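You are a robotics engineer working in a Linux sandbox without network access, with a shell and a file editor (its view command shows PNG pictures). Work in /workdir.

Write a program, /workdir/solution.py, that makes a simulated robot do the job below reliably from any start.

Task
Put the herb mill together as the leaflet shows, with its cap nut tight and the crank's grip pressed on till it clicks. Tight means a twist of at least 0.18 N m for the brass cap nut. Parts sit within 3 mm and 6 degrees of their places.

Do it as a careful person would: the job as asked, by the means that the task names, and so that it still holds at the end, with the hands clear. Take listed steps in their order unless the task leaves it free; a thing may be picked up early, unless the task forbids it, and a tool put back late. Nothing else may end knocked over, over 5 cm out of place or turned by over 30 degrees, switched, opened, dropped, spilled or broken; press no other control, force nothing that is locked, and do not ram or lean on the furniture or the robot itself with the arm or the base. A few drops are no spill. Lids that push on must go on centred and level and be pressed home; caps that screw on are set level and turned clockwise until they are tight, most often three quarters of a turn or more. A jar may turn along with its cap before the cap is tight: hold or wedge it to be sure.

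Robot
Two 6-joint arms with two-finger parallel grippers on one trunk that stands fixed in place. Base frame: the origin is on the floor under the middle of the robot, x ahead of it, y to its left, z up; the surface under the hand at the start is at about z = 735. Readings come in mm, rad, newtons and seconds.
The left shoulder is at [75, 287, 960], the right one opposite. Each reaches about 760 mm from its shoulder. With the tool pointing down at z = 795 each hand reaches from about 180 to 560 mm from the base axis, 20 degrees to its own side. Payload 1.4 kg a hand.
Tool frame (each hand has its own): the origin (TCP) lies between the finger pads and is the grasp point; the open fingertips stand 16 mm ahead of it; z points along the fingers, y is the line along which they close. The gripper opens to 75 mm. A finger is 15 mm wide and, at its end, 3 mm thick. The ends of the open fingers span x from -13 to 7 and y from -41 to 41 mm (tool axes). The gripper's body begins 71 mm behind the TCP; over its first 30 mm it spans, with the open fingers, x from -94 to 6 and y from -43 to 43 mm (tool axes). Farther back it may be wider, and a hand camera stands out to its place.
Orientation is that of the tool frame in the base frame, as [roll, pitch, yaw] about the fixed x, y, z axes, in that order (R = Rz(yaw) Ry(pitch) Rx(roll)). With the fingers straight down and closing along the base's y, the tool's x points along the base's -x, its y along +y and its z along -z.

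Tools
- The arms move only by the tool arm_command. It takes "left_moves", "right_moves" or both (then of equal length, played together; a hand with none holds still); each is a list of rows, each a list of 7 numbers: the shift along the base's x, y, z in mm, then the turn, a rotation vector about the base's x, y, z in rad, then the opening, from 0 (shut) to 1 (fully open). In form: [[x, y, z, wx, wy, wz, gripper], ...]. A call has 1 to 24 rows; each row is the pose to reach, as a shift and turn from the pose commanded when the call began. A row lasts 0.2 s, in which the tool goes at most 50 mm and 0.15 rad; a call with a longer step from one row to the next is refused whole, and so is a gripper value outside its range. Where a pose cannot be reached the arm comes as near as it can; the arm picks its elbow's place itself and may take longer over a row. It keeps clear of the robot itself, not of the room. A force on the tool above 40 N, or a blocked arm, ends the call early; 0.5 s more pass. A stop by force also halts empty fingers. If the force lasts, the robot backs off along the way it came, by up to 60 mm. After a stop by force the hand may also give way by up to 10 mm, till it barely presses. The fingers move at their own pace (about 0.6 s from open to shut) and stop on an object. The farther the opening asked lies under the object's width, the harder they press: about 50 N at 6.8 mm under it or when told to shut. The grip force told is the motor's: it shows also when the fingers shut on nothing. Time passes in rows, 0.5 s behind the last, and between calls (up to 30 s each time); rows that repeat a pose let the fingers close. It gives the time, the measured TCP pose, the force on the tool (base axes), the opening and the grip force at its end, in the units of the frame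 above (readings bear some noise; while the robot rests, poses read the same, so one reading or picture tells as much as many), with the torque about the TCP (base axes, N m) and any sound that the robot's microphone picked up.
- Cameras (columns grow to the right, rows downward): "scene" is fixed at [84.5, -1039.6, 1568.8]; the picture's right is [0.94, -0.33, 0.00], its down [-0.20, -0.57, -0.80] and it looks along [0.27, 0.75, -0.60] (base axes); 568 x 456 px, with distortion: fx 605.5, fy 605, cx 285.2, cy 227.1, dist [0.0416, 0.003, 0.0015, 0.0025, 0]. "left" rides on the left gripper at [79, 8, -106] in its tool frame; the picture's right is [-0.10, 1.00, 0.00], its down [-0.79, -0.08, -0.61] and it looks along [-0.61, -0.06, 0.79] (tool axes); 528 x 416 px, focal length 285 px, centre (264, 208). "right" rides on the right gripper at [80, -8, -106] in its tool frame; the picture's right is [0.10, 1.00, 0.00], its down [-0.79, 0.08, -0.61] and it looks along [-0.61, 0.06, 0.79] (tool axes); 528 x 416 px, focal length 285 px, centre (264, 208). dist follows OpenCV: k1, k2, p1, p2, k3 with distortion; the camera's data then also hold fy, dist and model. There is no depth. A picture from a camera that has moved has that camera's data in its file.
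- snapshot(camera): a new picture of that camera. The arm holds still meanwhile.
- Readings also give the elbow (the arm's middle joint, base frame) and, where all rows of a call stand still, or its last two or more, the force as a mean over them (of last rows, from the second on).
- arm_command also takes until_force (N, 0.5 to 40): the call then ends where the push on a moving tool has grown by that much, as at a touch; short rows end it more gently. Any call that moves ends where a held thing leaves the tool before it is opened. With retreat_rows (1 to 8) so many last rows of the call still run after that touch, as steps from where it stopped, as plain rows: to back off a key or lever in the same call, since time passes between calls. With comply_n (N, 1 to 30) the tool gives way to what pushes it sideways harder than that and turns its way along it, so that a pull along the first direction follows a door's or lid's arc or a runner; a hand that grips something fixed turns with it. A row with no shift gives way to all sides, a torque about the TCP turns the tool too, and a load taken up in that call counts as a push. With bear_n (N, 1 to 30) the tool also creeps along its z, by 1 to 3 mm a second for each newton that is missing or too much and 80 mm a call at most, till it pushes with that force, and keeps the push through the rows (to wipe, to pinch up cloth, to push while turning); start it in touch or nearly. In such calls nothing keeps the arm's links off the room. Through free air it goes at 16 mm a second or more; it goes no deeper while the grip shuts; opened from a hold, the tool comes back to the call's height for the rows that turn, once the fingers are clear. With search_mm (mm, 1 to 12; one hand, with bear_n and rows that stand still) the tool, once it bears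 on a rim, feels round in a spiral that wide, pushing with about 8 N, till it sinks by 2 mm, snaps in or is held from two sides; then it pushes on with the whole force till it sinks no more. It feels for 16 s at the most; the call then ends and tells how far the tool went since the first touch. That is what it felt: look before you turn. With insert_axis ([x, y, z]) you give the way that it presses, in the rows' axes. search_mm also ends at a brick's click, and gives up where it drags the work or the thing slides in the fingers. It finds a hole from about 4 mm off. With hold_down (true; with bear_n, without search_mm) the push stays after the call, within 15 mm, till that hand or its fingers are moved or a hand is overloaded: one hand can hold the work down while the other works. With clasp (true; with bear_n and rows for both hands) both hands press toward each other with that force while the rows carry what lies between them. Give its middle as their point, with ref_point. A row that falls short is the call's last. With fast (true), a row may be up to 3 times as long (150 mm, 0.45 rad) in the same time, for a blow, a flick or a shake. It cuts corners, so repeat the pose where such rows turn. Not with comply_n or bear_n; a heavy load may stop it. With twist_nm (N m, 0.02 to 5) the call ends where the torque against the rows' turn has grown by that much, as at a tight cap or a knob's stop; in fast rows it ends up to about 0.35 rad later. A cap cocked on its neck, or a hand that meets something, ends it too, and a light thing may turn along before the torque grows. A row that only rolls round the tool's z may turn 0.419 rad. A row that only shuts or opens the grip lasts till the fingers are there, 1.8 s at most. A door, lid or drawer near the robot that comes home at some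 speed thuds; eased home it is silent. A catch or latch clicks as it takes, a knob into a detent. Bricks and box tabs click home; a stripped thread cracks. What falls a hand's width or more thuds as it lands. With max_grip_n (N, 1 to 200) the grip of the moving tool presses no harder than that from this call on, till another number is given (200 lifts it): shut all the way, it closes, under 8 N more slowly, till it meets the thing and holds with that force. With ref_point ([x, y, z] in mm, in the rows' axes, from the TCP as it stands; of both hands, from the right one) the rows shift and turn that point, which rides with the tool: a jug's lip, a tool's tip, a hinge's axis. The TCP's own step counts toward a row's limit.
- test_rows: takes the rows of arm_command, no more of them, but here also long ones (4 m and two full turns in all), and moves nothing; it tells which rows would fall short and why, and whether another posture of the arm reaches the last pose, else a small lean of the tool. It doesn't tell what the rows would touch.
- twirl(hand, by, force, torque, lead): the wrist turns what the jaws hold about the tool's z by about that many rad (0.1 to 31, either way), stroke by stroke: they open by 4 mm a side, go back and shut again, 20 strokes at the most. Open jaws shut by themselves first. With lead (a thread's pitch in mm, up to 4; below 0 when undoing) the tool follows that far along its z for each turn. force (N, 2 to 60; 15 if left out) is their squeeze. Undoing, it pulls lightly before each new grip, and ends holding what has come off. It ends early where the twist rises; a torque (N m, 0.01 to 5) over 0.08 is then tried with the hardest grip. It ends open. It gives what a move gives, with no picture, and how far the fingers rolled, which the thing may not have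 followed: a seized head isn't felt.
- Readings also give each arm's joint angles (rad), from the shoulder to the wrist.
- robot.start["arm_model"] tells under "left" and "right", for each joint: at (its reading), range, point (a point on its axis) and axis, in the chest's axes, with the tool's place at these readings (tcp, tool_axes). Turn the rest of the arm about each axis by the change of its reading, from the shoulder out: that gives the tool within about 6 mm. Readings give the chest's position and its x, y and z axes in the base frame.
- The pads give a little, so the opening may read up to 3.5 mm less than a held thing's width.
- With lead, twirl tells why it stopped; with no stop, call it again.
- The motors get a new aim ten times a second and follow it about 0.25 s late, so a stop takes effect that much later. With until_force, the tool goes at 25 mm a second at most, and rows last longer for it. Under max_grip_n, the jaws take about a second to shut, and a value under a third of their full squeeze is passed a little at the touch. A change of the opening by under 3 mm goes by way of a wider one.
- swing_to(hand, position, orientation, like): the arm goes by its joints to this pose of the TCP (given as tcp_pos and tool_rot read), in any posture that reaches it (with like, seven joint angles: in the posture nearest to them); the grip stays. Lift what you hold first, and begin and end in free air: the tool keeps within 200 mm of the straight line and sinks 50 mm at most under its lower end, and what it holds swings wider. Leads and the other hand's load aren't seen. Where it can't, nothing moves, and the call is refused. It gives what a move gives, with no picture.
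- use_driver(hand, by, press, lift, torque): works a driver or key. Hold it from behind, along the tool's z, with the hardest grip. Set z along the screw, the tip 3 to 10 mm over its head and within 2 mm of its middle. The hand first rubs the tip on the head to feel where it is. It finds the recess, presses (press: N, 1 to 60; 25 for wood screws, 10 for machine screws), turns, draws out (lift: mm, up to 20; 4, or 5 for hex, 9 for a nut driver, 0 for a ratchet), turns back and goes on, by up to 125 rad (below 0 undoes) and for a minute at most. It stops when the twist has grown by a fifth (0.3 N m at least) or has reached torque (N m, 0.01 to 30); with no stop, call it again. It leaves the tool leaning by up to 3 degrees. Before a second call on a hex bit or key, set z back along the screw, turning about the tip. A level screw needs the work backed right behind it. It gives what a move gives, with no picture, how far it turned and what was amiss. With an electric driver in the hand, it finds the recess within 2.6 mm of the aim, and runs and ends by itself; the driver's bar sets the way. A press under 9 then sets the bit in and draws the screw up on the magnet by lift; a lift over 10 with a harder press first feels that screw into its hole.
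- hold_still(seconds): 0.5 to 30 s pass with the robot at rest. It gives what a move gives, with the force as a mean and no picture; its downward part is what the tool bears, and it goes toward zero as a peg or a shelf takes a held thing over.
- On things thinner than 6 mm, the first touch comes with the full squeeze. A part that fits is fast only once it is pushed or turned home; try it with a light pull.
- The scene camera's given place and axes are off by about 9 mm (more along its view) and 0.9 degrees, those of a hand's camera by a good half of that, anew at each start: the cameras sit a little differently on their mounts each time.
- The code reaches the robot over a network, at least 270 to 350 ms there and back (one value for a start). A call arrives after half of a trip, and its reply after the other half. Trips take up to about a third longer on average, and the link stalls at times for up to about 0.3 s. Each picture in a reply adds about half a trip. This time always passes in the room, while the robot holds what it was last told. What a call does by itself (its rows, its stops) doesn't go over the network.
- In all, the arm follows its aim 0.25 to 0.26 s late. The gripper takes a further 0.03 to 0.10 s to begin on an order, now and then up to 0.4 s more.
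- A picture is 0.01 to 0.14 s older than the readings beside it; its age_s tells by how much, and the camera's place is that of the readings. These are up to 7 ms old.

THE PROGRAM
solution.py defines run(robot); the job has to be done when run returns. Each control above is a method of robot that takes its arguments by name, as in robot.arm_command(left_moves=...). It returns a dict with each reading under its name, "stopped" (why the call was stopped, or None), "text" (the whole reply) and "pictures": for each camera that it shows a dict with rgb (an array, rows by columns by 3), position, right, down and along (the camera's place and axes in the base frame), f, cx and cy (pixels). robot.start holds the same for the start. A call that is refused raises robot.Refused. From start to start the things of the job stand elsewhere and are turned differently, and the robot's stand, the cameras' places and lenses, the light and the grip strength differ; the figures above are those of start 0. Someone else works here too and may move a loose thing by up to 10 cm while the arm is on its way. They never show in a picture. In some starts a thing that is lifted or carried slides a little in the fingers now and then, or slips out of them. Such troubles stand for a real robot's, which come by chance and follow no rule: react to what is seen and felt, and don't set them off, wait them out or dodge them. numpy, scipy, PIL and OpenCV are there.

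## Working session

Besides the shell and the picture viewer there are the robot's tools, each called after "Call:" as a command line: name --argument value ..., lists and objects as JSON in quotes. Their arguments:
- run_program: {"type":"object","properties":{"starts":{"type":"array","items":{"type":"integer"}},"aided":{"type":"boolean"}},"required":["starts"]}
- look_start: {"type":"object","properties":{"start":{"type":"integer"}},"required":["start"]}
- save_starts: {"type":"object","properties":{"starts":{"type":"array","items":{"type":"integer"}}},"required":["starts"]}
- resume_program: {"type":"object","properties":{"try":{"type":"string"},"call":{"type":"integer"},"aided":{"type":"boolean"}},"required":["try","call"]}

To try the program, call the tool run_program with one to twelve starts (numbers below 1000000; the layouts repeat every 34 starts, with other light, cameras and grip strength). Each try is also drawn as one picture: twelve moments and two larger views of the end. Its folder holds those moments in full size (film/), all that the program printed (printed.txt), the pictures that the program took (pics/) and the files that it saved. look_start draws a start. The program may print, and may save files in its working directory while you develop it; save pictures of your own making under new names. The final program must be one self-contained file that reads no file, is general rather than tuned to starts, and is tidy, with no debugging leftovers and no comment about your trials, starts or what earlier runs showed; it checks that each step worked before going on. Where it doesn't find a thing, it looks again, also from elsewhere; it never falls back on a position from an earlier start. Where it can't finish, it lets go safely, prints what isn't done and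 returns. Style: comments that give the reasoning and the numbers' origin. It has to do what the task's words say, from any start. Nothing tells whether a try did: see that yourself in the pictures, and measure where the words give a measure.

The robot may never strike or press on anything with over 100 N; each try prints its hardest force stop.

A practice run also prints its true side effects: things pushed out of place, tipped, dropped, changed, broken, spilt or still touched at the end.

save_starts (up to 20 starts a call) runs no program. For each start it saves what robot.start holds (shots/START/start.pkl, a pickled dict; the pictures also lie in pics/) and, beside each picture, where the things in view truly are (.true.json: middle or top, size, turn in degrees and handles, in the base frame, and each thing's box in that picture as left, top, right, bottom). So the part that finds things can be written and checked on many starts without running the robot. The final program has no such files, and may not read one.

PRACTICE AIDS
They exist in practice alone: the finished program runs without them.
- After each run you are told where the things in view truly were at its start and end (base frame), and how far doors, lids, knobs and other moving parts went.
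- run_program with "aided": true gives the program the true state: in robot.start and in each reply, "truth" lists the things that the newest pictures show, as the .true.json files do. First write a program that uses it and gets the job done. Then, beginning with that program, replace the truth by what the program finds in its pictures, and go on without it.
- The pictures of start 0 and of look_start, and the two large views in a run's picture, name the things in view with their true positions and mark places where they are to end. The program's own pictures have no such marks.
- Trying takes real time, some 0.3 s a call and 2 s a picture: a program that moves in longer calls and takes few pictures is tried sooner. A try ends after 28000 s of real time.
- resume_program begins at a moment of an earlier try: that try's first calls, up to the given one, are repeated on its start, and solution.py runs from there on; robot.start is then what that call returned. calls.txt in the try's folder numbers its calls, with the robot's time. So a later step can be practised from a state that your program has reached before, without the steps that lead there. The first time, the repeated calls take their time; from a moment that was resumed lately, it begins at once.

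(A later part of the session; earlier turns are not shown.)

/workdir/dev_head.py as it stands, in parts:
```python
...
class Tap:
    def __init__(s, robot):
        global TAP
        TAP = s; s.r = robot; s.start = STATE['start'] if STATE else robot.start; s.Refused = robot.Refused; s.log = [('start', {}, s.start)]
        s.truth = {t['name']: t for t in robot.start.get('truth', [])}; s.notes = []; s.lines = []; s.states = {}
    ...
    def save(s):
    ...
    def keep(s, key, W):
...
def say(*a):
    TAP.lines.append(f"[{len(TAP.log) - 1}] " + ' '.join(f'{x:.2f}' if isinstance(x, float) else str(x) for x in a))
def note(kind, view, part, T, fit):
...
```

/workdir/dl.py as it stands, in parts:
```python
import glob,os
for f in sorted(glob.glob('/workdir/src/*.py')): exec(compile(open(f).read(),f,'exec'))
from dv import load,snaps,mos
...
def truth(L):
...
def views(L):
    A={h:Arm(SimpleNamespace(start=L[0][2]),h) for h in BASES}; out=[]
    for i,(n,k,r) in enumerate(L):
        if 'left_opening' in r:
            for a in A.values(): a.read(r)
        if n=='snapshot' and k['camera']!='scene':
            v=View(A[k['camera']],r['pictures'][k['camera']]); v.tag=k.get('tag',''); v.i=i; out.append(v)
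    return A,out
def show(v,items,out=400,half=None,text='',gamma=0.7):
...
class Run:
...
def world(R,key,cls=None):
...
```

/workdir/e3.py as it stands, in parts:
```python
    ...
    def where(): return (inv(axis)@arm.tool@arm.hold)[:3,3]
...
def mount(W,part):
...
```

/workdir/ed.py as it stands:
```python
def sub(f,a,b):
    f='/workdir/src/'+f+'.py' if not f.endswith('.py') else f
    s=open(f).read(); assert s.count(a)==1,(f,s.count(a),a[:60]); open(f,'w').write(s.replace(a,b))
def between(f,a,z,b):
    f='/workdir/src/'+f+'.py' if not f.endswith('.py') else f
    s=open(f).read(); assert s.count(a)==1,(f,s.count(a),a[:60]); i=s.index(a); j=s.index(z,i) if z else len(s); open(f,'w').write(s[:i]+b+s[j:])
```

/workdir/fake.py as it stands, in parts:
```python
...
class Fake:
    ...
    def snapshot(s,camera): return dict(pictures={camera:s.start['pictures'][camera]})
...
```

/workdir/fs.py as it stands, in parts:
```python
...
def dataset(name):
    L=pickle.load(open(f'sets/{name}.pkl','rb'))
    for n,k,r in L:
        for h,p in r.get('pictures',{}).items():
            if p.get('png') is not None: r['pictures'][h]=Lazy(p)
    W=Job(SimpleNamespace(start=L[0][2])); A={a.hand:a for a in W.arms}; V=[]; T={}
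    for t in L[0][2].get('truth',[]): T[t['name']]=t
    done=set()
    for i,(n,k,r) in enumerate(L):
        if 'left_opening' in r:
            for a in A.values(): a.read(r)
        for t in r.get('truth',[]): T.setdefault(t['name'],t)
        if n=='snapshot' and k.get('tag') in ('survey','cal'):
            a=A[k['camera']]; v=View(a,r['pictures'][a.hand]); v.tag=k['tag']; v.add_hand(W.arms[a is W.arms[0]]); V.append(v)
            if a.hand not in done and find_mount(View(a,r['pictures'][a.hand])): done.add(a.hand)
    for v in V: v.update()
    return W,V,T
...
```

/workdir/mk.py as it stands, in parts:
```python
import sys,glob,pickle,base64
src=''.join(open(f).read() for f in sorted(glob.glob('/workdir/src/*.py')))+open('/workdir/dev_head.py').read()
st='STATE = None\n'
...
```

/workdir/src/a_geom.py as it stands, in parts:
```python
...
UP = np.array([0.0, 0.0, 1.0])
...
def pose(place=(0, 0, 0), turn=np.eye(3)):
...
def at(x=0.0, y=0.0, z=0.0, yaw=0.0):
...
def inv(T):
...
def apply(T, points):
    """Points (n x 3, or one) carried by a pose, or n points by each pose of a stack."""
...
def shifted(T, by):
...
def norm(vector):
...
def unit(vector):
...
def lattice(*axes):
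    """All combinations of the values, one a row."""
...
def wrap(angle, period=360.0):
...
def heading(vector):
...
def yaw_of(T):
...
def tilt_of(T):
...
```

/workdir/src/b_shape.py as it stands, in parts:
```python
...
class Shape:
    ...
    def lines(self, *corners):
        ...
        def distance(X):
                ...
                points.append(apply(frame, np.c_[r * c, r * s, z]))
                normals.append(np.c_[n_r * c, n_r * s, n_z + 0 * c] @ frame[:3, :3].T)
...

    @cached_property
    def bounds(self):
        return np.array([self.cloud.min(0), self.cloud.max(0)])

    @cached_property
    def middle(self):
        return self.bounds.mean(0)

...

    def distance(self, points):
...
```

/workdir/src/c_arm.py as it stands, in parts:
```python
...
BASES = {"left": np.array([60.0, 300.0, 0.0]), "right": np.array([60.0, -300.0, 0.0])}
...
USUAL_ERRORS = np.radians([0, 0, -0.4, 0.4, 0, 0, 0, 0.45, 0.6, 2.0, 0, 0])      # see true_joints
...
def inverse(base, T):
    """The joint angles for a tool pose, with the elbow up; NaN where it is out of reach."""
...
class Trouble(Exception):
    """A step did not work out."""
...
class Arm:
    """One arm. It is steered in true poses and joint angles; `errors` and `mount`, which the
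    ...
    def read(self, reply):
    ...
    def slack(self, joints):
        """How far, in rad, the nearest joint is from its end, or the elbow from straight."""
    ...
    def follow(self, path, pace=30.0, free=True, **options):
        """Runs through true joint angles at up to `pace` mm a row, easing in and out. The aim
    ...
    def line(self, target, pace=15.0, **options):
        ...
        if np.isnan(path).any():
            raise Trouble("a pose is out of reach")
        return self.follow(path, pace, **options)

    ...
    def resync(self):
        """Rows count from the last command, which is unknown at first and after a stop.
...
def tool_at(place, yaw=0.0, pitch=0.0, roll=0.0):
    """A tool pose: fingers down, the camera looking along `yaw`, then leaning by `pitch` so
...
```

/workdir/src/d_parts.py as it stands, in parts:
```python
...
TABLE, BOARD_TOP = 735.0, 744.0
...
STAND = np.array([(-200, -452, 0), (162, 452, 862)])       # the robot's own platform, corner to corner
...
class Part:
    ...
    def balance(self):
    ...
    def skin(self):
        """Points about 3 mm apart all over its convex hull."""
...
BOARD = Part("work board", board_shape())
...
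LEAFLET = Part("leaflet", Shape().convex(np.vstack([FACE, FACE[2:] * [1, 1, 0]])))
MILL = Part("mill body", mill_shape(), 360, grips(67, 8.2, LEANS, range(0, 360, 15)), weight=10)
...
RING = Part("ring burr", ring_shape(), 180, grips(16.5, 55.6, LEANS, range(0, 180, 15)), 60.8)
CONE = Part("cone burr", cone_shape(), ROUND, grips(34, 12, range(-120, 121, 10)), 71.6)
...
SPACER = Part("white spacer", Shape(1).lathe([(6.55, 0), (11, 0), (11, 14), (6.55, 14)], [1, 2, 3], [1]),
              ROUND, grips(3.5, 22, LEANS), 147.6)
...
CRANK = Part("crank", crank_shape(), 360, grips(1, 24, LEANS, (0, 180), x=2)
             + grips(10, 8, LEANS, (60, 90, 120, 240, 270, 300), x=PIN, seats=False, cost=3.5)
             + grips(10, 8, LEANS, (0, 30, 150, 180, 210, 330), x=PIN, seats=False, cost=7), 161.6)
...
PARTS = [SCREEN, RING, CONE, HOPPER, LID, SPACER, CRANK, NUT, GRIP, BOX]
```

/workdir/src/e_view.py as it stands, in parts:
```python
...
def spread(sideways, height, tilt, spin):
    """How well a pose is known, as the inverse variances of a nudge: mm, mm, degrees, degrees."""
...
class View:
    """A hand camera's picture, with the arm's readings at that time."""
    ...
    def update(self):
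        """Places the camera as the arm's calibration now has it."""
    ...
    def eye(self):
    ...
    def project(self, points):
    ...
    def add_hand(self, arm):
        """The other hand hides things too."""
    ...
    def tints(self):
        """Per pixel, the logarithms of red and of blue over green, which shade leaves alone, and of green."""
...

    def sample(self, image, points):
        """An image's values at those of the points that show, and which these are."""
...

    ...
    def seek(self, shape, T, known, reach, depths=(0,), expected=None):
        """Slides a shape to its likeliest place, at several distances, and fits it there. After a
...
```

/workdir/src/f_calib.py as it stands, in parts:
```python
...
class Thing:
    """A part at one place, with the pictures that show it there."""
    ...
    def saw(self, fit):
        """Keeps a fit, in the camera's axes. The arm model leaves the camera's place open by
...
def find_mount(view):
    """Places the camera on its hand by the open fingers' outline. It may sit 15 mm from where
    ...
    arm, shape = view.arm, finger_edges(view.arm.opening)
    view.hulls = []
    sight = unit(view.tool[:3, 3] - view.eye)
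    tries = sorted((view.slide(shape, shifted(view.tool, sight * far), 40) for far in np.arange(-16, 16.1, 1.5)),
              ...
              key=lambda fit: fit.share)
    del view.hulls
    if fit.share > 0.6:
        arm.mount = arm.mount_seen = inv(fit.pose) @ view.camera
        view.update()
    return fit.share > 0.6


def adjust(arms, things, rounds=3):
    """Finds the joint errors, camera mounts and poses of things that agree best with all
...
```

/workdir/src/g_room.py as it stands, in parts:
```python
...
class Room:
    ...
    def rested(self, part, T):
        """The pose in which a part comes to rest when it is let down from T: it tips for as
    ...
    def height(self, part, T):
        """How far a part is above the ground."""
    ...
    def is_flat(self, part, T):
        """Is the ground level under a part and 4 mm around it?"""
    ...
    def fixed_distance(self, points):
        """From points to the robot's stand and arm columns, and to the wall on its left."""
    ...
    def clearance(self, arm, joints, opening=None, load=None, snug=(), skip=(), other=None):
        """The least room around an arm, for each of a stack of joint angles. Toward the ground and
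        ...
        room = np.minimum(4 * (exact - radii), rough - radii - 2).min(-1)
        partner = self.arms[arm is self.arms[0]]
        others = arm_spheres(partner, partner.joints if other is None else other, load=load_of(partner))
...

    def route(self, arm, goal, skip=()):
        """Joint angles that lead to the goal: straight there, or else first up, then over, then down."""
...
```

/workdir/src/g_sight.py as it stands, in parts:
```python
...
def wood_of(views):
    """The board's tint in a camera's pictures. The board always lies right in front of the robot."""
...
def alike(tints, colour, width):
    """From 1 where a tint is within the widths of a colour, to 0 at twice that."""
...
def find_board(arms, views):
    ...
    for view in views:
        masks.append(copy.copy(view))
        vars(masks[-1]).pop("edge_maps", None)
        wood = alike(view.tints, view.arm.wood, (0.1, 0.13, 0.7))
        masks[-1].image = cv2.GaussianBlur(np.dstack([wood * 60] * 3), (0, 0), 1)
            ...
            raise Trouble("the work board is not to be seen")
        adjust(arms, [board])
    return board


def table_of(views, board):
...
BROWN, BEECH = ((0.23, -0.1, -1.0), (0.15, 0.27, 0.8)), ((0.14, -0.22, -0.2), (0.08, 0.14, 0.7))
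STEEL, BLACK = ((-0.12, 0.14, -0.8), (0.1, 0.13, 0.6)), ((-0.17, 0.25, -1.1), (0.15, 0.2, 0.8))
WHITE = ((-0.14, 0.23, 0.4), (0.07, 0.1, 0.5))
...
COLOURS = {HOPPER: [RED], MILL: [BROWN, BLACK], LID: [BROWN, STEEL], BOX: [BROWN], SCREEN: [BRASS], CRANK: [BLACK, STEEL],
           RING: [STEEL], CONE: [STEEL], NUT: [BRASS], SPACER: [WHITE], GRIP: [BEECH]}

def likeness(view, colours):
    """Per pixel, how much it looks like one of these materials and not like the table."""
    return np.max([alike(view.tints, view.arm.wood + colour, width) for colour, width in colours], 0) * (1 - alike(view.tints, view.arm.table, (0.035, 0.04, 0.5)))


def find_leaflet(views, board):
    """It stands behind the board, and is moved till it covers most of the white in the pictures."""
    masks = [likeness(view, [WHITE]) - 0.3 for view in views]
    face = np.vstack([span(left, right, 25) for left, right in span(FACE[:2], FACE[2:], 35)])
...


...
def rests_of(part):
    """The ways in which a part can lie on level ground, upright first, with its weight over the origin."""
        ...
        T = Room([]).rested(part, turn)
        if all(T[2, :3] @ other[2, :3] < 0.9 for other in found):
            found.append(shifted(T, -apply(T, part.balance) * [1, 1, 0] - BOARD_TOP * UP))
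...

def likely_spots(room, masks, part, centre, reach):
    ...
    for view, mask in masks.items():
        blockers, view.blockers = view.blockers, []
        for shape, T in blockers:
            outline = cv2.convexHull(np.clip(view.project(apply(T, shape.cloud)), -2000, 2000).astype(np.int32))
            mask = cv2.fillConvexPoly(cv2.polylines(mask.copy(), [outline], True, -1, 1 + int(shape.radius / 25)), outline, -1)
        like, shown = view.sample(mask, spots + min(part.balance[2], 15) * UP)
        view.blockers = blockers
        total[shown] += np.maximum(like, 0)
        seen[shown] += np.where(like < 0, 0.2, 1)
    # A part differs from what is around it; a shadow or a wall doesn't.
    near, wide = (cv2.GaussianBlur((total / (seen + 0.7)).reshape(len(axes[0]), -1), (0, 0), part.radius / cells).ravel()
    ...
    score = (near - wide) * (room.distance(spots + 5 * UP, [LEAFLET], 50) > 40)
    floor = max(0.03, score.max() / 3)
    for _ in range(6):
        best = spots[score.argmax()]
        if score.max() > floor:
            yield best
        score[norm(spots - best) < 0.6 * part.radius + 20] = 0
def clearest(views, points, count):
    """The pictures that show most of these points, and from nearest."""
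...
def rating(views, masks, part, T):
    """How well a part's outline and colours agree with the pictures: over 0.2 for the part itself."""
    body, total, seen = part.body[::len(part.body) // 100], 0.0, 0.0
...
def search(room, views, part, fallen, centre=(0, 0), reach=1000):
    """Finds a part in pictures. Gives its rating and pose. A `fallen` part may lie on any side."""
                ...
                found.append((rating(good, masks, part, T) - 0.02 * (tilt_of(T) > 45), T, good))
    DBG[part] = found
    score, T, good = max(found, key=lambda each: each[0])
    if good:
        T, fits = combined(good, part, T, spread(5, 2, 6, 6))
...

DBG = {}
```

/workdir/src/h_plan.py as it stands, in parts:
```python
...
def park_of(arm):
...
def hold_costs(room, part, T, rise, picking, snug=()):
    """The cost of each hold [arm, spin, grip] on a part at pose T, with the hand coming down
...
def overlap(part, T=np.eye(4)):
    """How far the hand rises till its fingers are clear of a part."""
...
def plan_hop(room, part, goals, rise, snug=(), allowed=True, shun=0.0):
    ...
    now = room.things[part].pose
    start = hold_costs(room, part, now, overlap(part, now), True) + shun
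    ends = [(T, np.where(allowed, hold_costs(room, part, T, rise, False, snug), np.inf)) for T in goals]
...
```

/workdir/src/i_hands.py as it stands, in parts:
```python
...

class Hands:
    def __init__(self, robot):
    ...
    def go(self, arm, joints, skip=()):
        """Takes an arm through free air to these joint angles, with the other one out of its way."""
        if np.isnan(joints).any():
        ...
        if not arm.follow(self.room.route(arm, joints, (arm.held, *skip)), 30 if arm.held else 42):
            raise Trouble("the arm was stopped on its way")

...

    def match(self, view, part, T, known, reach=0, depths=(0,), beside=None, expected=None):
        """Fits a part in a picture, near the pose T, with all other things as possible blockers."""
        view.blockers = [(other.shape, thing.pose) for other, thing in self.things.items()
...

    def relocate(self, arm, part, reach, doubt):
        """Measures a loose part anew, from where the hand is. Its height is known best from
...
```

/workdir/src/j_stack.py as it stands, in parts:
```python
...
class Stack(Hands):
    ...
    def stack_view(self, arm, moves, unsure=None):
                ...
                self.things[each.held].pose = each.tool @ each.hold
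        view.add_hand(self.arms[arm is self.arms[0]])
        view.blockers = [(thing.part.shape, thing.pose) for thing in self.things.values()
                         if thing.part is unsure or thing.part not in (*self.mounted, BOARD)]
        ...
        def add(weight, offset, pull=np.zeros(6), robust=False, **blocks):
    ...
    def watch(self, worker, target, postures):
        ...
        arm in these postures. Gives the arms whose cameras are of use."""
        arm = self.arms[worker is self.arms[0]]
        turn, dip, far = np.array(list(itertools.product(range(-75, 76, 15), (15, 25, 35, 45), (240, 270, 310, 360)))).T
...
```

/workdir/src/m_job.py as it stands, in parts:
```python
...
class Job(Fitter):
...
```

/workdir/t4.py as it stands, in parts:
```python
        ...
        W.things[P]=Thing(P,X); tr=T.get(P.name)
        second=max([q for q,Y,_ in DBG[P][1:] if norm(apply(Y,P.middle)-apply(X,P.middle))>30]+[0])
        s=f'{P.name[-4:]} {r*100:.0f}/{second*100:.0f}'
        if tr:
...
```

```bash
cd /workdir; export OPENBLAS_NUM_THREADS=1; 
python3 - <<'E'
from ed import *
sub('g_sight','''    floor = max(0.03, score.max() / 3)
    for _ in range(6):
        best = spots[score.argmax()]
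        if score.max() > floor:
''','''    for _ in range(12):
        best = spots[score.argmax()]
        if score.max() > 0.03:
''')
sub('g_sight','''    DBG[part] = found
    score, T, good = max(found, key=lambda each: each[0])
''','''        if max(each[0] for each in found) > 0.3:
            break
    score, T, good = max(found, key=lambda each: each[0])
''')
sub('g_sight','''

DBG = {}
''','')
sub('g_sight','''"""How well a part's outline and colours agree with the pictures: over 0.2 for the part itself."""''','''"""How well a part's outline and colours agree with the pictures, and its surroundings don't.
    The part itself gets 0.2 to 0.6, anything else less than 0.25."""''')
sub('g_sight','''        blockers, view.blockers = view.blockers, []
        for shape, T in blockers:
            outline = cv2.convexHull(np.clip(view.project(apply(T, shape.cloud)), -2000, 2000).astype(np.int32))
            mask = cv2.fillConvexPoly(cv2.polylines(mask.copy(), [outline], True, -1, 1 + int(shape.radius / 25)), outline, -1)
        like, shown = view.sample(mask, spots + min(part.balance[2], 15) * UP)
        view.blockers = blockers
        total[shown] += np.maximum(like, 0)
        seen[shown] += np.where(like < 0, 0.2, 1)
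''','''        mask = np.pad(mask, 1, constant_values=-1)
        for corners in [apply(T, shape.cloud) for shape, T in view.blockers] + [apply(view.tool, piece) for piece in view.pieces]:
            outline = cv2.convexHull(np.clip(view.project(corners) + 1, -2000, 2000).astype(np.int32))
            cv2.fillConvexPoly(cv2.polylines(mask, [outline], True, -1, 5), outline, -1)
        col, row = np.clip(view.project(spots + min(part.balance[2], 15) * UP) + 1, 0, np.array(mask.shape[::-1]) - 1).astype(int).T
        over_stand = view.eye[0] + (spots[:, 0] - view.eye[0]) * (view.eye[2] - STAND[1, 2]) / (view.eye[2] - TABLE) > STAND[1, 0] + 3
        shown = over_stand & (mask[row, col] >= 0)
        total += shown * mask[row, col]
        seen += shown
''')
between('i_hands','''class Hands:''','''    def match(''','''class Hands(Scout):
    def __init__(self, robot):
        super().__init__(robot)
        self.shunned = {}       # per part, further costs of the holds that have been tried

''')
between('i_hands','''    def match(''','''    def relocate(''','')
sub('h_plan','''hold_costs(room, part, now, overlap(part, now), True) + shun''','''hold_costs(room, part, now, overlap(part, now), True, snug) + shun''')
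E
cat > src/h_scout.py <<'E'
# ---------------------------------------------------------------------------
# Looking around.
# ---------------------------------------------------------------------------

# x, y, yaw and pitch of the left hand, and mirrored of the right one, whose pictures cover the table.
SURVEY = [(260, 320, 0, -20), (205, 300, 0, 0), (380, 320, 0, 8), (470, 300, 0, 25), (410, 100, -12, 22), (300, 90, -15, 8),
          (200, 120, -15, 0)]
SIGHT = unit([-0.28, 0, 0.96])      # in the tool frame, the middle of what the fingers leave free of the picture


class Scout:
    def __init__(self, robot):
        self.robot = robot
        self.arms = [Arm(robot, hand) for hand in BASES]
        self.room = Room(self.arms)
        self.things = self.room.things
        self.mounted = []
        self.missing = set()        # parts that are not where they were last seen
        self.postures = {arm: [park_of(arm)] for arm in self.arms}       # from which it has looked

    def other(self, arm):
        return self.arms[arm is self.arms[0]]

    def look(self, arm):
        view = View(arm, self.robot.snapshot(camera=arm.hand)["pictures"][arm.hand])
        view.add_hand(self.other(arm))
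        return view

    def go(self, arm, joints, skip=()):
        """Takes an arm through free air to these joint angles, with the other one out of its way."""
        if np.isnan(joints).any():
            raise Trouble("a pose is out of reach")
        if arm.adrift:
            arm.resync()
        if not arm.follow(self.room.route(arm, joints, (arm.held, *skip)), 30 if arm.held else 42):
            raise Trouble("the arm was stopped on its way")

    def park(self, arm):
        if norm(arm.joints - park_of(arm)) > 0.15:
            self.go(arm, park_of(arm))

    def match(self, view, part, T, known, reach=0, depths=(0,), beside=None, expected=None):
        """Fits a part in a picture, near the pose T, with all other things as possible blockers."""
        view.blockers = [(other.shape, thing.pose) for other, thing in self.things.items()
                         if other not in (part, BOARD) and (beside is None or other in beside)]
        fit = view.seek(part.shape, T, known, reach, depths, expected)
        note("match", view, part, T, fit)
        return fit

    def survey(self):
        """Pictures of the whole table, from a height at which nothing on it can be in the way."""
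        views = []
        for arm in self.arms:
            self.park(self.other(arm))
            arm.grip, side = 1.0, np.sign(arm.base[1])
            for x, y, yaw, pitch in SURVEY:
                with suppress(Trouble):
                    self.go(arm, inverse(arm.base, tool_at((x, side * y, 1030), side * yaw, pitch)))
                    views.append(self.look(arm))
        return views

    def inspect(self, arm, part, count, nearest=220):
        """Close pictures of a part, each from a posture unlike the earlier ones."""
        target, views = self.things[part].middle, []
        turn, pitch, far = lattice(range(-75, 76, 15), range(-35, 46, 10), nearest + np.array([0, 50, 100])).T
        tools = tool_at([0, 0, 0], heading(target - arm.base) + turn, pitch)
        eyes = target - far[:, None] * apply(tools, SIGHT)
        joints = inverse(arm.base, shifted(tools, eyes - apply(tools, arm.mount[:3, 3])))
        sight, others = np.linspace(eyes, target, 16)[1:-1], [other for other in self.things if other not in (part, BOARD)]
        good = (arm.slack(joints) > 0.12) & (np.minimum(self.room.fixed_distance(sight), self.room.distance(sight, others, 12)).min(0) > 10)
        joints, far = joints[good], far[good]
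        self.park(self.other(arm))
        arm.grip = 1.0
        while len(views) < count and len(joints):
            novelty = np.min([norm(joints - posture) for posture in self.postures[arm]], 0)
            best = (far / 120 + norm(joints - arm.joints) / 4 - np.minimum(novelty, 1.2)).argmin()
            if self.room.clearance(arm, joints[best], 75) > 20:
                with suppress(Trouble):
                    self.go(arm, joints[best])
                    self.postures[arm].append(arm.joints)
                    views.append(self.look(arm))
            joints, far = np.delete(joints, best, 0), np.delete(far, best)
        return views

    def settle(self, part, T):
        """Notes a part's pose. On level ground, its height and tilt are known better than a picture tells."""
        lying = self.room.rested(part, T)
        level = self.room.is_flat(part, T) and abs(self.room.height(part, T)) < 10 and lying[2, :3] @ T[2, :3] > 0.97
        self.things[part] = Thing(part, lying, spread(200, 0.5, 0.3, 60)) if level else Thing(part, T)

    def identify(self, views, part, fallen, reach=1000):
        """Searches pictures for a part, within `reach` of where it was. Gives the rating."""
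        score, T = search(self.room, views, part, fallen, self.things[part].middle if part in self.things else (0, 0), reach)
        say("seen", part.name, score, T is not None and (apply(T, part.middle), int(yaw_of(T)), int(tilt_of(T))), true_place(part))
        if score > 0.15:
            self.settle(part, T)
            self.missing.discard(part)
        return score

    def calibrate(self, views, parts, reach):
        """Adjusts the arms' errors, and the poses of these parts, to the pictures."""
        for part in parts:
            thing = self.things[part]
            for view in clearest(views, apply(thing.pose, part.skin[::len(part.skin) // 20]), 14 if part is MILL else 7):
                fit = self.match(view, part, thing.pose, spread(8, 4, 3, 4), reach)
                if fit.share > 0.62 and fit.length > 2.5 * min(part.radius, 40):
                    thing.saw(fit)
        misfit = adjust(self.arms, list(self.things.values()), 4)
        say("calibrated", len(misfit), np.percentile(misfit, [50, 90, 100]))
        for view in views:
            view.update()

    def explore(self):
        """Finds the board, the leaflet and the parts, and calibrates the arms by them."""
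        for arm in self.arms:
            self.park(arm)
        views = self.survey()
        own = {arm: [view for view in views if view.arm is arm] for arm in self.arms}
        for arm in self.arms:
            if not any(find_mount(view) for view in own[arm][1:]):
                raise Trouble(f"the {arm.hand} camera does not show its fingers")
            arm.wood = wood_of(own[arm])
        board = self.things[BOARD] = find_board(self.arms, views)
        for arm in self.arms:
            arm.table = table_of(own[arm], board)
        self.things[LEAFLET] = find_leaflet(views, board)
        scores = {part: self.identify(views, part, part is CONE) for part in COLOURS}
        self.calibrate(views, [part for part in COLOURS if scores[part] > 0.25], 8)
        # Close pictures confirm each part and tell which way round it lies.
        close = []
        for arm in self.arms:
            far = {part: [norm((thing.middle - each.base)[:2]) for each in (arm, self.other(arm))]
                   for part, thing in self.things.items() if part in COLOURS}
            for part in sorted(far, key=lambda part: self.things[part].middle[1] * arm.base[1]):
                if far[part][0] < far[part][1] + 60 or part is MILL:
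                    close += self.inspect(arm, part, 3 if part is MILL else 1 + (len(part.spins) <= 2 or scores[part] < 0.25))
        self.calibrate(close, [part for part in COLOURS if scores[part] > 0.25], 14)
        for view in views:
            view.update()
        for part in COLOURS:
            if part not in self.things or scores[part] < 0.3 or len(part.spins) <= 2:
                if part not in self.things or self.identify(views + close, part, part is CONE, 70) < 0.25:
                    self.things.pop(part, None)
                    self.identify(views + close, part, True)
        for part in COLOURS:
            if part not in self.things:
                self.missing.add(part)
                self.find(part)
            elif self.things[part].sightings:
                self.settle(part, self.things[part].pose)

    def lost(self, part):
        self.missing.add(part)
        self.things[part] = Thing(part, self.room.rested(part, self.things[part].pose))

    def find(self, part):
        """Looks for a missing part around where it was, else all over the table, and then closely."""
        def nearer_arm():
            return min(self.arms, key=lambda arm: norm(self.things[part].middle - arm.base))
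        for wide in (part not in self.things, True, True):
            if part not in self.missing:
                return
            views = self.survey() if wide else self.inspect(nearer_arm(), part, 3, 310)
            if self.identify(views, part, True, 1000 if wide else 190) > 0.15:
                views += self.inspect(nearer_arm(), part, 2)
                if self.identify(views, part, True, 60) < 0.2:
                    self.missing.add(part)
        if part in self.missing:
            raise Trouble(f"the {part.name} is not to be found")
E
python3 - <<'E'
from ed import *
sub('g_sight','''        adjust(arms, [board])
    return board''','''        adjust(arms, [board])
    for view in views:
        view.update()
    return board''')
sub('g_sight','''        masks.append(copy.copy(view))
        vars(masks[-1]).pop("edge_maps", None)
''','''        masks.append(copy.copy(view))
''')
sub('f_calib','''    view.hulls = []
''','''    hulls, view.hulls = view.hulls, []
''')
sub('f_calib','''    del view.hulls
    if fit.share > 0.6:
        arm.mount = arm.mount_seen = inv(fit.pose) @ view.camera
        view.update()
''','''    view.hulls = hulls
    if fit.share > 0.6:
        arm.mount = arm.mount_seen = inv(fit.pose) @ view.camera
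''')
sub('h_scout','''            arm.wood = wood_of(own[arm])''','''            for view in own[arm]:
                view.update()
            arm.wood = wood_of(own[arm])''')
sub('j_stack','''        view.add_hand(self.arms[arm is self.arms[0]])
''','')
for f in ('i_hands','j_stack'):
    p='/workdir/src/'+f+'.py'; s=open(p).read(); open(p,'w').write(s.replace('self.arms[arm is self.arms[0]]','self.other(arm)').replace('self.arms[worker is self.arms[0]]','self.other(worker)'))
s=open('/workdir/dev_head.py').read()
s+='''
def true_place(P):
    t=TAP.truth.get(P.name); return ('TRUE',t['centre'],t['yaw'],t['tilt']) if t else ''
'''
s=s.replace('''    TAP.lines.append(f"[{len(TAP.log) - 1}] "''','''    TAP.lines.append(f"[{len(TAP.log) - 1} {time.time() - TAP.t0:.0f}/{time.process_time():.0f}] "''').replace('TAP = s;','TAP = s; s.t0 = time.time();')
open('/workdir/dev_head.py','w').write(s)
s=open('/workdir/fs.py').read().replace("find_mount(View(a,r['pictures'][a.hand]))","find_mount(View(a,r['pictures'][a.hand]))"); open('/workdir/fs.py','w').write(s)
s=open('/workdir/t4.py').read()
s=s.replace("second=max([q for q,Y,_ in DBG[P][1:] if norm(apply(Y,P.middle)-apply(X,P.middle))>30]+[0])","").replace("/{second*100:.0f}","")
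open('/workdir/t4.py','w').write(s)
E
cat > e17.py <<'E'
def run(robot):
    robot=Tap(robot)
    try:
        W=Job(robot); W.explore()
        for a in W.arms: W.park(a); say(np.degrees(a.errors))
        T=robot.truth
        for P,t in W.things.items():
            k=T.get({'work board':'mill work board','leaflet':'mill leaflet'}.get(P.name,P.name))
            if k: say('END',P.name,t.middle-k['centre'],int(wrap(yaw_of(t.pose)-k['yaw'],360/len(P.spins))) if len(P.spins)<3 else '',int(tilt_of(t.pose)),k['tilt'])
        robot.keep('cal',W)
    except Exception: say(traceback.format_exc()[-900:])
    robot.save()
E
python3 mk.py e17.py; python3 - <<'E'
exec(open('/workdir/dl.py').read())
a=SimpleNamespace(base=BASES['left'],errors=USUAL_ERRORS); a.motor_for=lambda j:j
for x,y,yaw,p in SURVEY: j=inverse(a.base,tool_at((x,y,1030),yaw,p)); print(Arm.slack(a,j).round(2),end=' ')
E
(python3 t4.py 010_1 010_8 > /tmp/o1 2>&1 &  python3 t4.py 040_11 040_12 > /tmp/o2 2>&1; wait); cat /tmp/o1 /tmp/o2
```

```text
-0.23 -0.03 0.11 0.42 0.32 0.1 0.02 010_1 19 [17. -2.]-6 pper 56 body 45  lid 44  box 43 reen 39 rank 41 burr 26 burr 31  nut 45 acer 38 grip 28
010_8 29 [ 5. -7.]-3 pper 46 <<16,0,1>> body 47  lid 45  box 34 reen 28 rank 35 burr 22 burr 18  nut 45 acer 34 grip 42
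040_11 23 [ -0. -17.]3 pper 57 body 49  lid 44  box 37 reen 39 rank 36 burr 31 burr 34  nut 43 <<6,0,15>> acer 40 grip 44
040_12 29 [-6. 11.]2 pper 36 <<12,0,1>> body 35  lid 39  box 31 reen 34 rank 39 burr 28 <<1,-9,2>> burr 24  nut 36 acer 29 grip 43
```

```bash
cd /workdir; export OPENBLAS_NUM_THREADS=1; python3 - <<'E'
from ed import *
between('h_scout','# x, y, yaw and pitch','SIGHT =','''# Place, yaw and pitch of the left hand, and mirrored of the right one, whose pictures cover the table.
SURVEY = [(270, 320, 950, 0, -15), (205, 300, 1030, 0, 6), (380, 320, 1030, 0, 8), (470, 300, 1030, 0, 25),
          (410, 100, 1030, -12, 22), (300, 90, 1030, -15, 8), (200, 120, 1030, -15, 4)]
''')
sub('h_scout','for x, y, yaw, pitch in SURVEY','for x, y, z, yaw, pitch in SURVEY')
sub('h_scout','(x, side * y, 1030)','(x, side * y, z)')
sub('h_scout','''"""Pictures of the whole table, from a height at which nothing on it can be in the way."""''','''"""Pictures of the whole table, from heights at which no loose part can be in the way."""''')
exec(open('/workdir/dl.py').read())
a=SimpleNamespace(base=BASES['left'],errors=USUAL_ERRORS); a.motor_for=lambda j:j
for x,y,z,yaw,p in SURVEY: j=inverse(a.base,tool_at((x,y,z),yaw,p)); print(round(float(Arm.slack(a,j)),2),end=' ')
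E
python3 mk.py e17.py
```

```text
0.14 0.03 0.11 0.42 0.32 0.1 0.07 
```

Call:
run_program --starts '[18,14,8]' --aided true

```text
start 18: the program ran to its end; ended at 186 s after 77 calls; force stops 0; side effects: none; picture: runs/041_start18/film.png
truly, at the start (base frame, mm): mill body middle [474.0, -33.0, 786.0], turned 15.0 degrees; brass screen middle [449.0, 258.0, 751.0], turned -9.0 degrees; ring burr middle [271.0, -169.0, 759.0], turned 31.0 degrees; cone burr middle [575.0, 150.0, 745.0], turned 95.0 degrees; red hopper middle [262.0, 124.0, 769.0], turned -134.0 degrees; hopper lid middle [498.0, -289.0, 756.0], turned -108.0 degrees; white spacer middle [305.0, -70.0, 751.0], turned -49.0 degrees; crank middle [301.0, -456.0, 757.0], turned 123.0 degrees; catch box middle [317.0, -274.0, 763.0], turned -87.0 degrees; brass cap nut middle [520.0, -466.0, 754.0], turned -72.0 degrees; crank grip middle [368.0, -429.0, 762.0], turned -87.0 degrees; mill work board middle [368.0, -122.0, 745.0], turned -87.0 degrees; door lever middle [-61.0, 522.0, 1021.0], turned to -0.0 degrees (shut 0.0, open 40.0)
truly, at the end (base frame, mm): mill body middle [474.0, -33.0, 786.0], turned 15.0 degrees; brass screen middle [449.0, 258.0, 751.0], turned -9.0 degrees; ring burr middle [271.0, -169.0, 759.0], turned 31.0 degrees; cone burr middle [575.0, 150.0, 745.0], turned 95.0 degrees; red hopper middle [262.0, 124.0, 769.0], turned -134.0 degrees; hopper lid middle [498.0, -289.0, 756.0], turned -108.0 degrees; white spacer middle [305.0, -70.0, 751.0], turned -49.0 degrees; crank middle [301.0, -456.0, 757.0], turned 123.0 degrees; catch box middle [317.0, -274.0, 763.0], turned -87.0 degrees; brass cap nut middle [520.0, -466.0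, 754.0], turned -72.0 degrees; crank grip middle [368.0, -429.0, 762.0], turned -87.0 degrees; mill work board middle [368.0, -122.0, 745.0], turned -87.0 degrees
truly, parts that move: door lever turns from 0 (shut) to 40 (open) degrees: -0 at the start, -0 to -0 on the way, -0 at the end

start 14: the program ran to its end; ended at 170 s after 74 calls; force stops 0; side effects: none; picture: runs/041_start14/film.png
truly, at the start (base frame, mm): mill body middle [409.0, 32.0, 786.0], turned 0.0 degrees; brass screen middle [372.0, 223.0, 751.0], turned -30.0 degrees; ring burr middle [477.0, 387.0, 759.0], turned 2.0 degrees; cone burr middle [350.0, 357.0, 799.0], turned 52.0 degrees; red hopper middle [596.0, 46.0, 769.0], turned 156.0 degrees; hopper lid middle [575.0, -273.0, 756.0], turned -153.0 degrees; white spacer middle [514.0, 187.0, 751.0], turned -157.0 degrees; crank middle [461.0, -266.0, 757.0], turned -75.0 degrees; catch box middle [628.0, -112.0, 761.0], turned 178.0 degrees; brass cap nut middle [300.0, -248.0, 747.0], turned 176.0 degrees; crank grip middle [346.0, -234.0, 762.0], turned -178.0 degrees; mill work board middle [461.0, 16.0, 745.0], turned -90.0 degrees
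truly, at the end (base frame, mm): mill body middle [409.0, 32.0, 786.0], turned 0.0 degrees; brass screen middle [372.0, 223.0, 751.0], turned -30.0 degrees; ring burr middle [477.0, 387.0, 759.0], turned 2.0 degrees; cone burr middle [350.0, 357.0, 799.0], turned 52.0 degrees; red hopper middle [596.0, 46.0, 769.0], turned 156.0 degrees; hopper lid middle [575.0, -273.0, 756.0], turned -153.0 degrees; white spacer middle [514.0, 187.0, 751.0], turned -157.0 degrees; crank middle [461.0, -266.0, 757.0], turned -75.0 degrees; catch box middle [628.0, -112.0, 761.0], turned 178.0 degrees; brass cap nut middle [300.0, -248.0, 747.0], turned 176.0 degrees; crank grip middle [346.0, -234.0, 762.0], turned -178.0 degrees; door lever middle [39.0, 672.0, 1021.0], turned to -0.0 degrees (shut 0.0, open 40.0)
truly, parts that move: door lever turns from 0 (shut) to 40 (open) degrees: -0 at the start, -0 to -0 on the way, -0 at the end

start 8: the program ran to its end; ended at 169 s after 76 calls; force stops 0; side effects: none; picture: runs/041_start8/film.png
truly, at the start (base frame, mm): mill body middle [418.0, 44.0, 786.0], turned 105.0 degrees; brass screen middle [265.0, 115.0, 751.0], turned 169.0 degrees; ring burr middle [421.0, 357.0, 759.0], turned -67.0 degrees; cone burr middle [279.0, 29.0, 799.0], turned 77.0 degrees; red hopper middle [298.0, 314.0, 769.0], turned 122.0 degrees; hopper lid middle [361.0, -247.0, 756.0], turned 141.0 degrees; white spacer middle [307.0, 408.0, 751.0], turned 167.0 degrees; crank middle [184.0, -335.0, 757.0], turned -89.0 degrees; catch box middle [232.0, -102.0, 763.0], turned -70.0 degrees; brass cap nut middle [394.0, -360.0, 754.0], turned 101.0 degrees; crank grip middle [473.0, -251.0, 753.0], turned -14.0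 degrees; mill work board middle [311.0, 16.0, 745.0], turned -90.0 degrees
truly, at the end (base frame, mm): mill body middle [418.0, 44.0, 786.0], turned 105.0 degrees; brass screen middle [265.0, 115.0, 751.0], turned 169.0 degrees; ring burr middle [421.0, 357.0, 759.0], turned -67.0 degrees; cone burr middle [279.0, 29.0, 799.0], turned 77.0 degrees; red hopper middle [298.0, 314.0, 769.0], turned 122.0 degrees; hopper lid middle [361.0, -247.0, 756.0], turned 141.0 degrees; white spacer middle [307.0, 408.0, 751.0], turned 167.0 degrees; crank middle [184.0, -335.0, 757.0], turned -89.0 degrees; catch box middle [232.0, -102.0, 763.0], turned -70.0 degrees; brass cap nut middle [394.0, -360.0, 754.0], turned 101.0 degrees; crank grip middle [473.0, -251.0, 753.0], turned -14.0 degrees; mill work board middle [311.0, 16.0, 745.0], turned -90.0 degrees
```

```bash
cd /workdir; for d in runs/041*; do echo $d; grep -v ' seen ' $d/say.txt | cut -c1-150; done; grep ' seen ' runs/041_start18/say.txt | cut -c1-140 | sed 's/array//'
```

```text
runs/041_start14
[33 99/21] calibrated 87 [ 1.6  3.5 12.2]
[73 232/26] calibrated 149 [ 1.9  4.2 12.3]
[73 249/42] [ 2.1 -0.5  0.1  3.8 -0.3 -2.2  0.   0.8  0.4  1.1  0.   0. ]
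[74 273/42] [ 2.3 -0.3 -0.8 -0.5  1.4  1.6  0.   0.7  0.3  2.   0.   0. ]
[74 273/42] END work board [-10.8  12.2   0.5] 92 0 0
[74 273/42] END leaflet [-15.6  17.9  -0.6] 91 0 0
[74 273/42] END red hopper [-8.8 18.1 -3.7]  0 0
[74 273/42] END hopper lid [ 1.3 16.4 -1.9]  0 0
[74 273/42] END catch box [-6.  15.8 -1.5] 5 12 11
[74 273/42] END brass screen [-16.3  10.1   0. ]  0 0
[74 273/42] END crank [ 1.7 13.2 -0.3] 0 0 0
[74 273/42] END ring burr [-21.6  14.8  -1.8] 1 0 0
[74 273/42] END cone burr [-20.4  10.1   0.5]  0 0
[74 273/42] END brass cap nut [1.2 6.6 1.7]  17 17
[74 273/42] END white spacer [-15.1  15.1   0. ]  0 0
[74 273/42] END crank grip [ 0.9  8.7 -0.4]  0 0
[74 273/42] END mill body [-8.9 11.7 -0. ] 2 0 0
runs/041_start18
[33 103/25] calibrated 65 [1.8 4.4 9.1]
[76 252/30] calibrated 115 [ 2.6  5.7 10.3]
[76 273/51] [-0.6 -0.9 -0.  -1.3  1.4 -1.5  0.   0.7  1.4  1.7  0.   0. ]
[77 304/51] [-2.4 -0.1 -0.9  2.7 -2.7  2.2  0.   0.8  1.2  1.7  0.   0. ]
[77 304/51] END work board [-9.3 -4.   0.4] 88 0 0
[77 304/51] END leaflet [ -7.2 -27.1  -0.7] 91 0 0
[77 304/51] END red hopper [-2.7 -2.4  0.7]  0 0
[77 304/51] END mill body [-4.9 -5.8 -2.5] -1 0 0
[77 304/51] END hopper lid [-12.4  -6.8  -2.4]  0 0
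[77 304/51] END catch box [-11.8  -2.6   0.4] -1 0 0
[77 304/51] END brass screen [ 0.3 -8.  -2.4]  0 0
[77 304/51] END crank [-18.   -1.9   0.6] 0 2 0
[77 304/51] END ring burr [-9.2 -0.5  0.3] -1 0 0
[77 304/51] END brass cap nut [-16.7  -7.7  -2.1]  2 0
[77 304/51] END white spacer [-6.1 -2.2  0. ]  0 0
[77 304/51] END crank grip [-15.7  -3.7  -0.4]  0 0
[77 304/51] END cone burr [-17.3   4.5   0.2]  98 97
runs/041_start8
[33 102/24] calibrated 71 [1.6 3.7 9.6]
[75 250/29] calibrated 124 [ 2.4  5.5 12.9]
[75 260/39] [-0.6 -0.2 -0.4 -0.8  0.1 -2.3  0.   0.6  0.4  2.6  0.   0. ]
[76 278/39] [-0.3 -0.5 -0.   0.6  1.4 -0.4  0.   0.8  0.2  2.6  0.   0. ]
[76 278/39] END work board [-2.3 -4.9  0.4] 89 0 0
[76 278/39] END leaflet [ 0.5 -8.5 -0.7] 92 0 0
[76 278/39] END red hopper [ 2.7 -3.7  0.3]  0 0
[76 278/39] END mill body [-2.5 -5.6  1.1] 0 0 0
[76 278/39] END hopper lid [-5.3 -6.4  0.6]  0 0
[76 278/39] END catch box [-3.4 -3.7  0.4] -1 0 0
[76 278/39] END brass screen [-0.4 -4.   0. ]  0 0
[76 278/39] END crank [-5.1 -4.1  1.8] 0 3 0
[76 278/39] END ring burr [ 3.8 -5.6  0.2] 0 0 0
[76 278/39] END cone burr [-0.6 -4.8  0.5]  0 0
[76 278/39] END brass cap nut [-6.8 -6.1 -0.2]  0 0
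[76 278/39] END white spacer [ 3.9 -3.5 -0.4]  1 0
[76 278/39] END crank grip [-4.5 -6.8 -4.7]  0 0
[33 76/5] seen red hopper 0.55 (([261.2, 121.1, 770.4]), 0, 1) ('TRUE', [262.0, 124.0, 769.0], -134.0, 0)
[33 80/8] seen mill body 0.48 (([470.1, -39.5, 785. ]), 13, 0) ('TRUE', [474.0, -33.0, 786.0], 15.0, 0)
[33 81/8] seen hopper lid 0.42 (([ 488.5, -295.5,  754.7]), 0, 0) ('TRUE', [498.0, -289.0, 756.0], -108.0, 0)
[33 83/10] seen catch box 0.37 (([ 308. , -278.6,  763.5]), -88, 0) ('TRUE', [317.0, -274.0, 763.0], -87.0, 0)
[33 84/10] seen brass screen 0.38 (([449.6, 249.2, 750.2]), 0, 2) ('TRUE', [449.0, 258.0, 751.0], -9.0, 0)
[33 85/11] seen crank 0.45 (([ 283.6, -457.6,  760.9]), 122, 10) ('TRUE', [301.0, -456.0, 757.0], 123.0, 0)
[33 88/13] seen ring burr 0.27 (([ 263.6, -171.2,  760. ]), 33, 0) ('TRUE', [271.0, -169.0, 759.0], 31.0, 0)
[33 100/21] seen cone burr 0.20 (([573.1, 141.5, 743.8]), 102, 96) ('TRUE', [575.0, 150.0, 745.0], 95.0, 97)
[33 100/22] seen brass cap nut 0.41 (([ 506.2, -472.5,  755.8]), 0, 2) ('TRUE', [520.0, -466.0, 754.0], -72.0, 0)
[33 100/22] seen white spacer 0.52 (([300.6, -73. , 752.9]), -2, 5) ('TRUE', [305.0, -70.0, 751.0], -49.0, 0)
[33 101/22] seen crank grip 0.34 (([ 355.3, -433.3,  762.9]), -1, 1) ('TRUE', [368.0, -429.0, 762.0], -87.0, 0)
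[76 256/34] seen mill body 0.41 (([469.1, -38.8, 783.5]), 13, 0) ('TRUE', [474.0, -33.0, 786.0], 15.0, 0)
[76 258/36] seen catch box 0.31 (([ 305.2, -276.6,  762. ]), -88, 0) ('TRUE', [317.0, -274.0, 763.0], -87.0, 0)
[76 259/37] seen crank 0.52 (([ 283. , -457.9,  757.6]), 122, 2) ('TRUE', [301.0, -456.0, 757.0], 123.0, 0)
[76 261/39] seen ring burr 0.27 (([ 261.8, -169.5,  759.1]), 29, 0) ('TRUE', [271.0, -169.0, 759.0], 31.0, 0)
[76 262/40] seen cone burr 0.09 (([512.9, 195.5, 743.7]), 113, 98) ('TRUE', [575.0, 150.0, 745.0], 95.0, 97)
[76 273/51] seen cone burr 0.15 (([557.7, 154.5, 745.2]), 6, 98) ('TRUE', [575.0, 150.0, 745.0], 95.0, 97)
```

```bash
cd /workdir; export OPENBLAS_NUM_THREADS=1; cat > rp.py <<'E'
# replays the pictures of a run's exploration with its final calibration
exec(open('dl.py').read())
def replay(d,key='cal',a=0,b=None):
    R=Run(d); W=world(R,key,Job); A={x.hand:x for x in W.arms}; V=[]
    for i,(n,k,r) in enumerate(R.L[:b or R.S[key]['call']+1]):
        if 'left_opening' in r:
            for x in W.arms: x.read(r)
        if n=='snapshot' and i>=a: x=A[k['camera']]; v=View(x,r['pictures'][x.hand]); v.add_hand(W.other(x)); v.i=i; V.append(v)
    return R,W,V
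def true_place(P): return ''
E
cat > t8.py <<'E'
exec(open('rp.py').read())
R,W,V=replay('runs/041_start18'); P=CONE
X=pose([572,143,745])@at(yaw=102)@pose(turn=rests_of(CONE)[1][:3,:3])@pose(-P.middle); print([ (tilt_of(r).round(),yaw_of(r).round()) for r in rests_of(CONE)])
for v in V: v.blockers=[(o.shape,t.pose) for o,t in W.things.items() if o not in (P,BOARD)]
G=clearest(V,apply(X,P.shape.cloud),4); ims=[]
for v in G:
    ims.append(show(v,[(P.shape,W.things[P].pose)],230,95,str(v.i)))
    k=v.rgb; v.rgb=np.dstack([(255*likeness(v,COLOURS[P])).astype(np.uint8)]*3); ims.append(show(v,[(P.shape,W.things[P].pose)],230,95)); v.rgb=k
mos(ims,'v/a.png',4)
E
python3 t8.py
```

```text
[(np.float64(0.0), np.float64(0.0)), (np.float64(97.0), np.float64(16.0)), (np.float64(97.0), np.float64(-164.0))]
```

View /workdir/v/a.png

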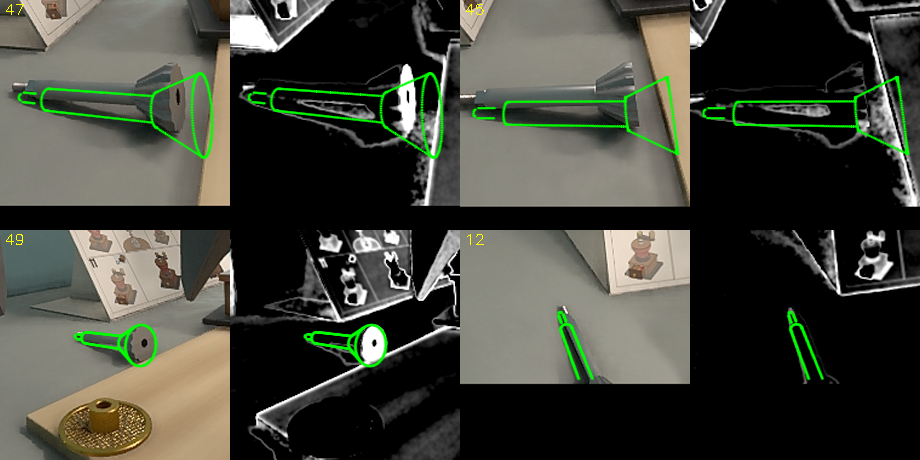

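```bash
cd /workdir; export OPENBLAS_NUM_THREADS=1; python3 - <<'E'
from ed import *
between('g_sight','def likeness(','def find_leaflet','''def likeness(view, colours):
    """Per pixel, how much it looks like one of these materials. Steel mirrors the grey table, and
    differs from it only by being darker or brighter than what is around."""
    bare = alike(view.relief, (*view.arm.table[:2], 0), (0.035, 0.04, 0.13))
    return np.max([alike(view.tints, view.arm.wood + colour, width) for colour, width in colours], 0) * (1 - bare)


''')
sub('e_view','''    def sample(self''','''    @cached_property
    def relief(self):
        """The tints with the brightness taken against the median of a wide neighbourhood."""
        return self.tints - cv2.medianBlur((self.tints[..., 2] * 40 + 0.5).astype(np.uint8), 81)[..., None] * np.float32([0, 0, 1 / 40])

    def sample(self''')
sub('g_sight','((-0.12, 0.14, -0.8), (0.1, 0.13, 0.6))','((-0.16, 0.19, -0.6), (0.12, 0.14, 0.75))')
sub('g_sight','''        if all(T[2, :3] @ other[2, :3] < 0.9 for other in found):''','''        if all(((part.spins @ inv(T))[:, :3, 2] @ other[2, :3]).max() < 0.9 for other in found):''')
sub('g_sight','''    masks = [likeness(view, [WHITE]) - 0.3 for view in views]''','''    masks = [alike(view.tints, view.arm.wood + WHITE[0], WHITE[1]) * (1 - alike(view.tints, view.arm.table, (0.035, 0.04, 0.5))) - 0.3
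             for view in views]''')
E
cat > t8.py <<'E'
exec(open('rp.py').read())
for d in ('18','14','8'):
    R,W,V=replay('runs/041_start'+d); out=[]
    for P in (CONE,RING,CRANK,SPACER):
        for vs in (V[:14],V):
            t=time.time(); s,T=search(W.room,vs,P,P is CONE); out.append(f'{P.name[:4]} {s:.2f} {(apply(T,P.middle)-W.things[P].middle).round()} {tilt_of(T):.0f} {time.time()-t:.0f}s')
    print(d,*out,sep='\n  ' if d=='18' else ' | ')
print({p.name:[int(tilt_of(r)) for r in rests_of(p)] for p in PARTS})
E
(python3 t8.py > /tmp/o1 2>&1 &  python3 t4.py 010_0 010_8 040_12 040_21 > /tmp/o2 2>&1; wait); cat /tmp/o1 /tmp/o2
```

```text
18
  cone 0.23 [ 13. -13.  -1.] 96 7s
  cone 0.19 [ 8. -9.  2.] 97 7s
  ring 0.33 [ 0. -1.  1.] 0 1s
  ring 0.31 [ 0.  0. -1.] 0 1s
  cran 0.46 [-2.  1.  3.] 10 1s
  cran 0.50 [0. 1. 1.] 3 1s
  whit 0.51 [-0. -0.  2.] 5 0s
  whit 0.53 [ 1.  1. -0.] 4 1s
14 | cone 0.27 [ 0.  0. -0.] 1 7s | cone 0.26 [ 1.  0. -0.] 1 8s | ring 0.29 [-1. -1.  1.] 1 2s | ring 0.26 [ 0.  0. -0.] 1 3s | cran 0.53 [-2. -1.  1.] 2 1s | cran 0.53 [-0.  0. -1.] 1 1s | whit 0.39 [ 1. -0. -2.] 0 0s | whit 0.33 [ 0. -0. -1.] 0 1s
8 | cone 0.29 [ 0. -0. -0.] 1 6s | cone 0.30 [ 0. -0.  0.] 1 3s | ring 0.32 [-1. -0. -1.] 1 1s | ring 0.31 [ 0. -0. -2.] 0 1s | cran 0.42 [-1. -1.  1.] 6 2s | cran 0.48 [-0. -0. -0.] 4 2s | whit 0.41 [-0. -1.  0.] 1 0s | whit 0.47 [-0. -0.  0.] 2 1s
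{'brass screen': [0, 179], 'ring burr': [0, 179, 90], 'cone burr': [0, 97], 'red hopper': [0, 68, 180], 'hopper lid': [0, 180], 'white spacer': [0, 90, 180], 'crank': [0, 90, 166, 90, 90, 90], 'brass cap nut': [0, 90, 169], 'crank grip': [0, 87, 180], 'catch box': [0, 90, 178, 90, 90, 90]}
010_0 20 [-4.  3.]1 pper 53 body 38  lid 43  box 44 reen 39 rank 30 burr 30 burr 19  nut 40 acer 45 grip 37
010_8 18 [ 5. -7.]-3 pper 46 <<16,0,1>> body 44  lid 50  box 34 reen 28 rank 19 <<665,-1,52>> burr 25 burr 16  nut 45 acer 36 grip 42
040_12 15 [-6. 11.]2 pper 36 <<12,0,1>> body 38  lid 36  box 31 reen 34 rank 38 burr 29 burr 22  nut 36 acer 29 grip 43
040_21 15 [ 3. -3.]1 pper 56 body 43  lid 46  box 35 reen 37 rank 48 burr 33 burr 24  nut 41 acer 41 grip 38
```

```bash
cd /workdir; export OPENBLAS_NUM_THREADS=1; cat > t8.py <<'E'
exec(open('rp.py').read())
R,W,V=replay('runs/041_start18'); P=CONE
s,X=search(W.room,V[:14],P,True); G=clearest(V,apply(X,P.shape.cloud),4); ims=[]
for v in G:
    f=v.seek(P.shape,X,spread(5,2,6,6),6)
    ims.append(show(v,[(P.shape,f.pose)],230,85,f'{v.i} {f.share:.2f}'))
    k=v.rgb; v.rgb=np.dstack([(255*likeness(v,COLOURS[P])).astype(np.uint8)]*3); ims.append(show(v,[(P.shape,X)],230,85)); v.rgb=k
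    print(rating([v],{v:likeness(v,COLOURS[P])},P,f.pose),apply(f.pose,P.middle))
mos(ims,'v/a.png',4)
E
python3 t8.py
```

```text
0.1170933308125172 [573.9 138.3 741.7]
0.1818059243547405 [573.3 137.1 740.5]
0.21393040279072165 [572.7 139.1 739.9]
0.1936408391463535 [573.5 141.6 742.4]
```

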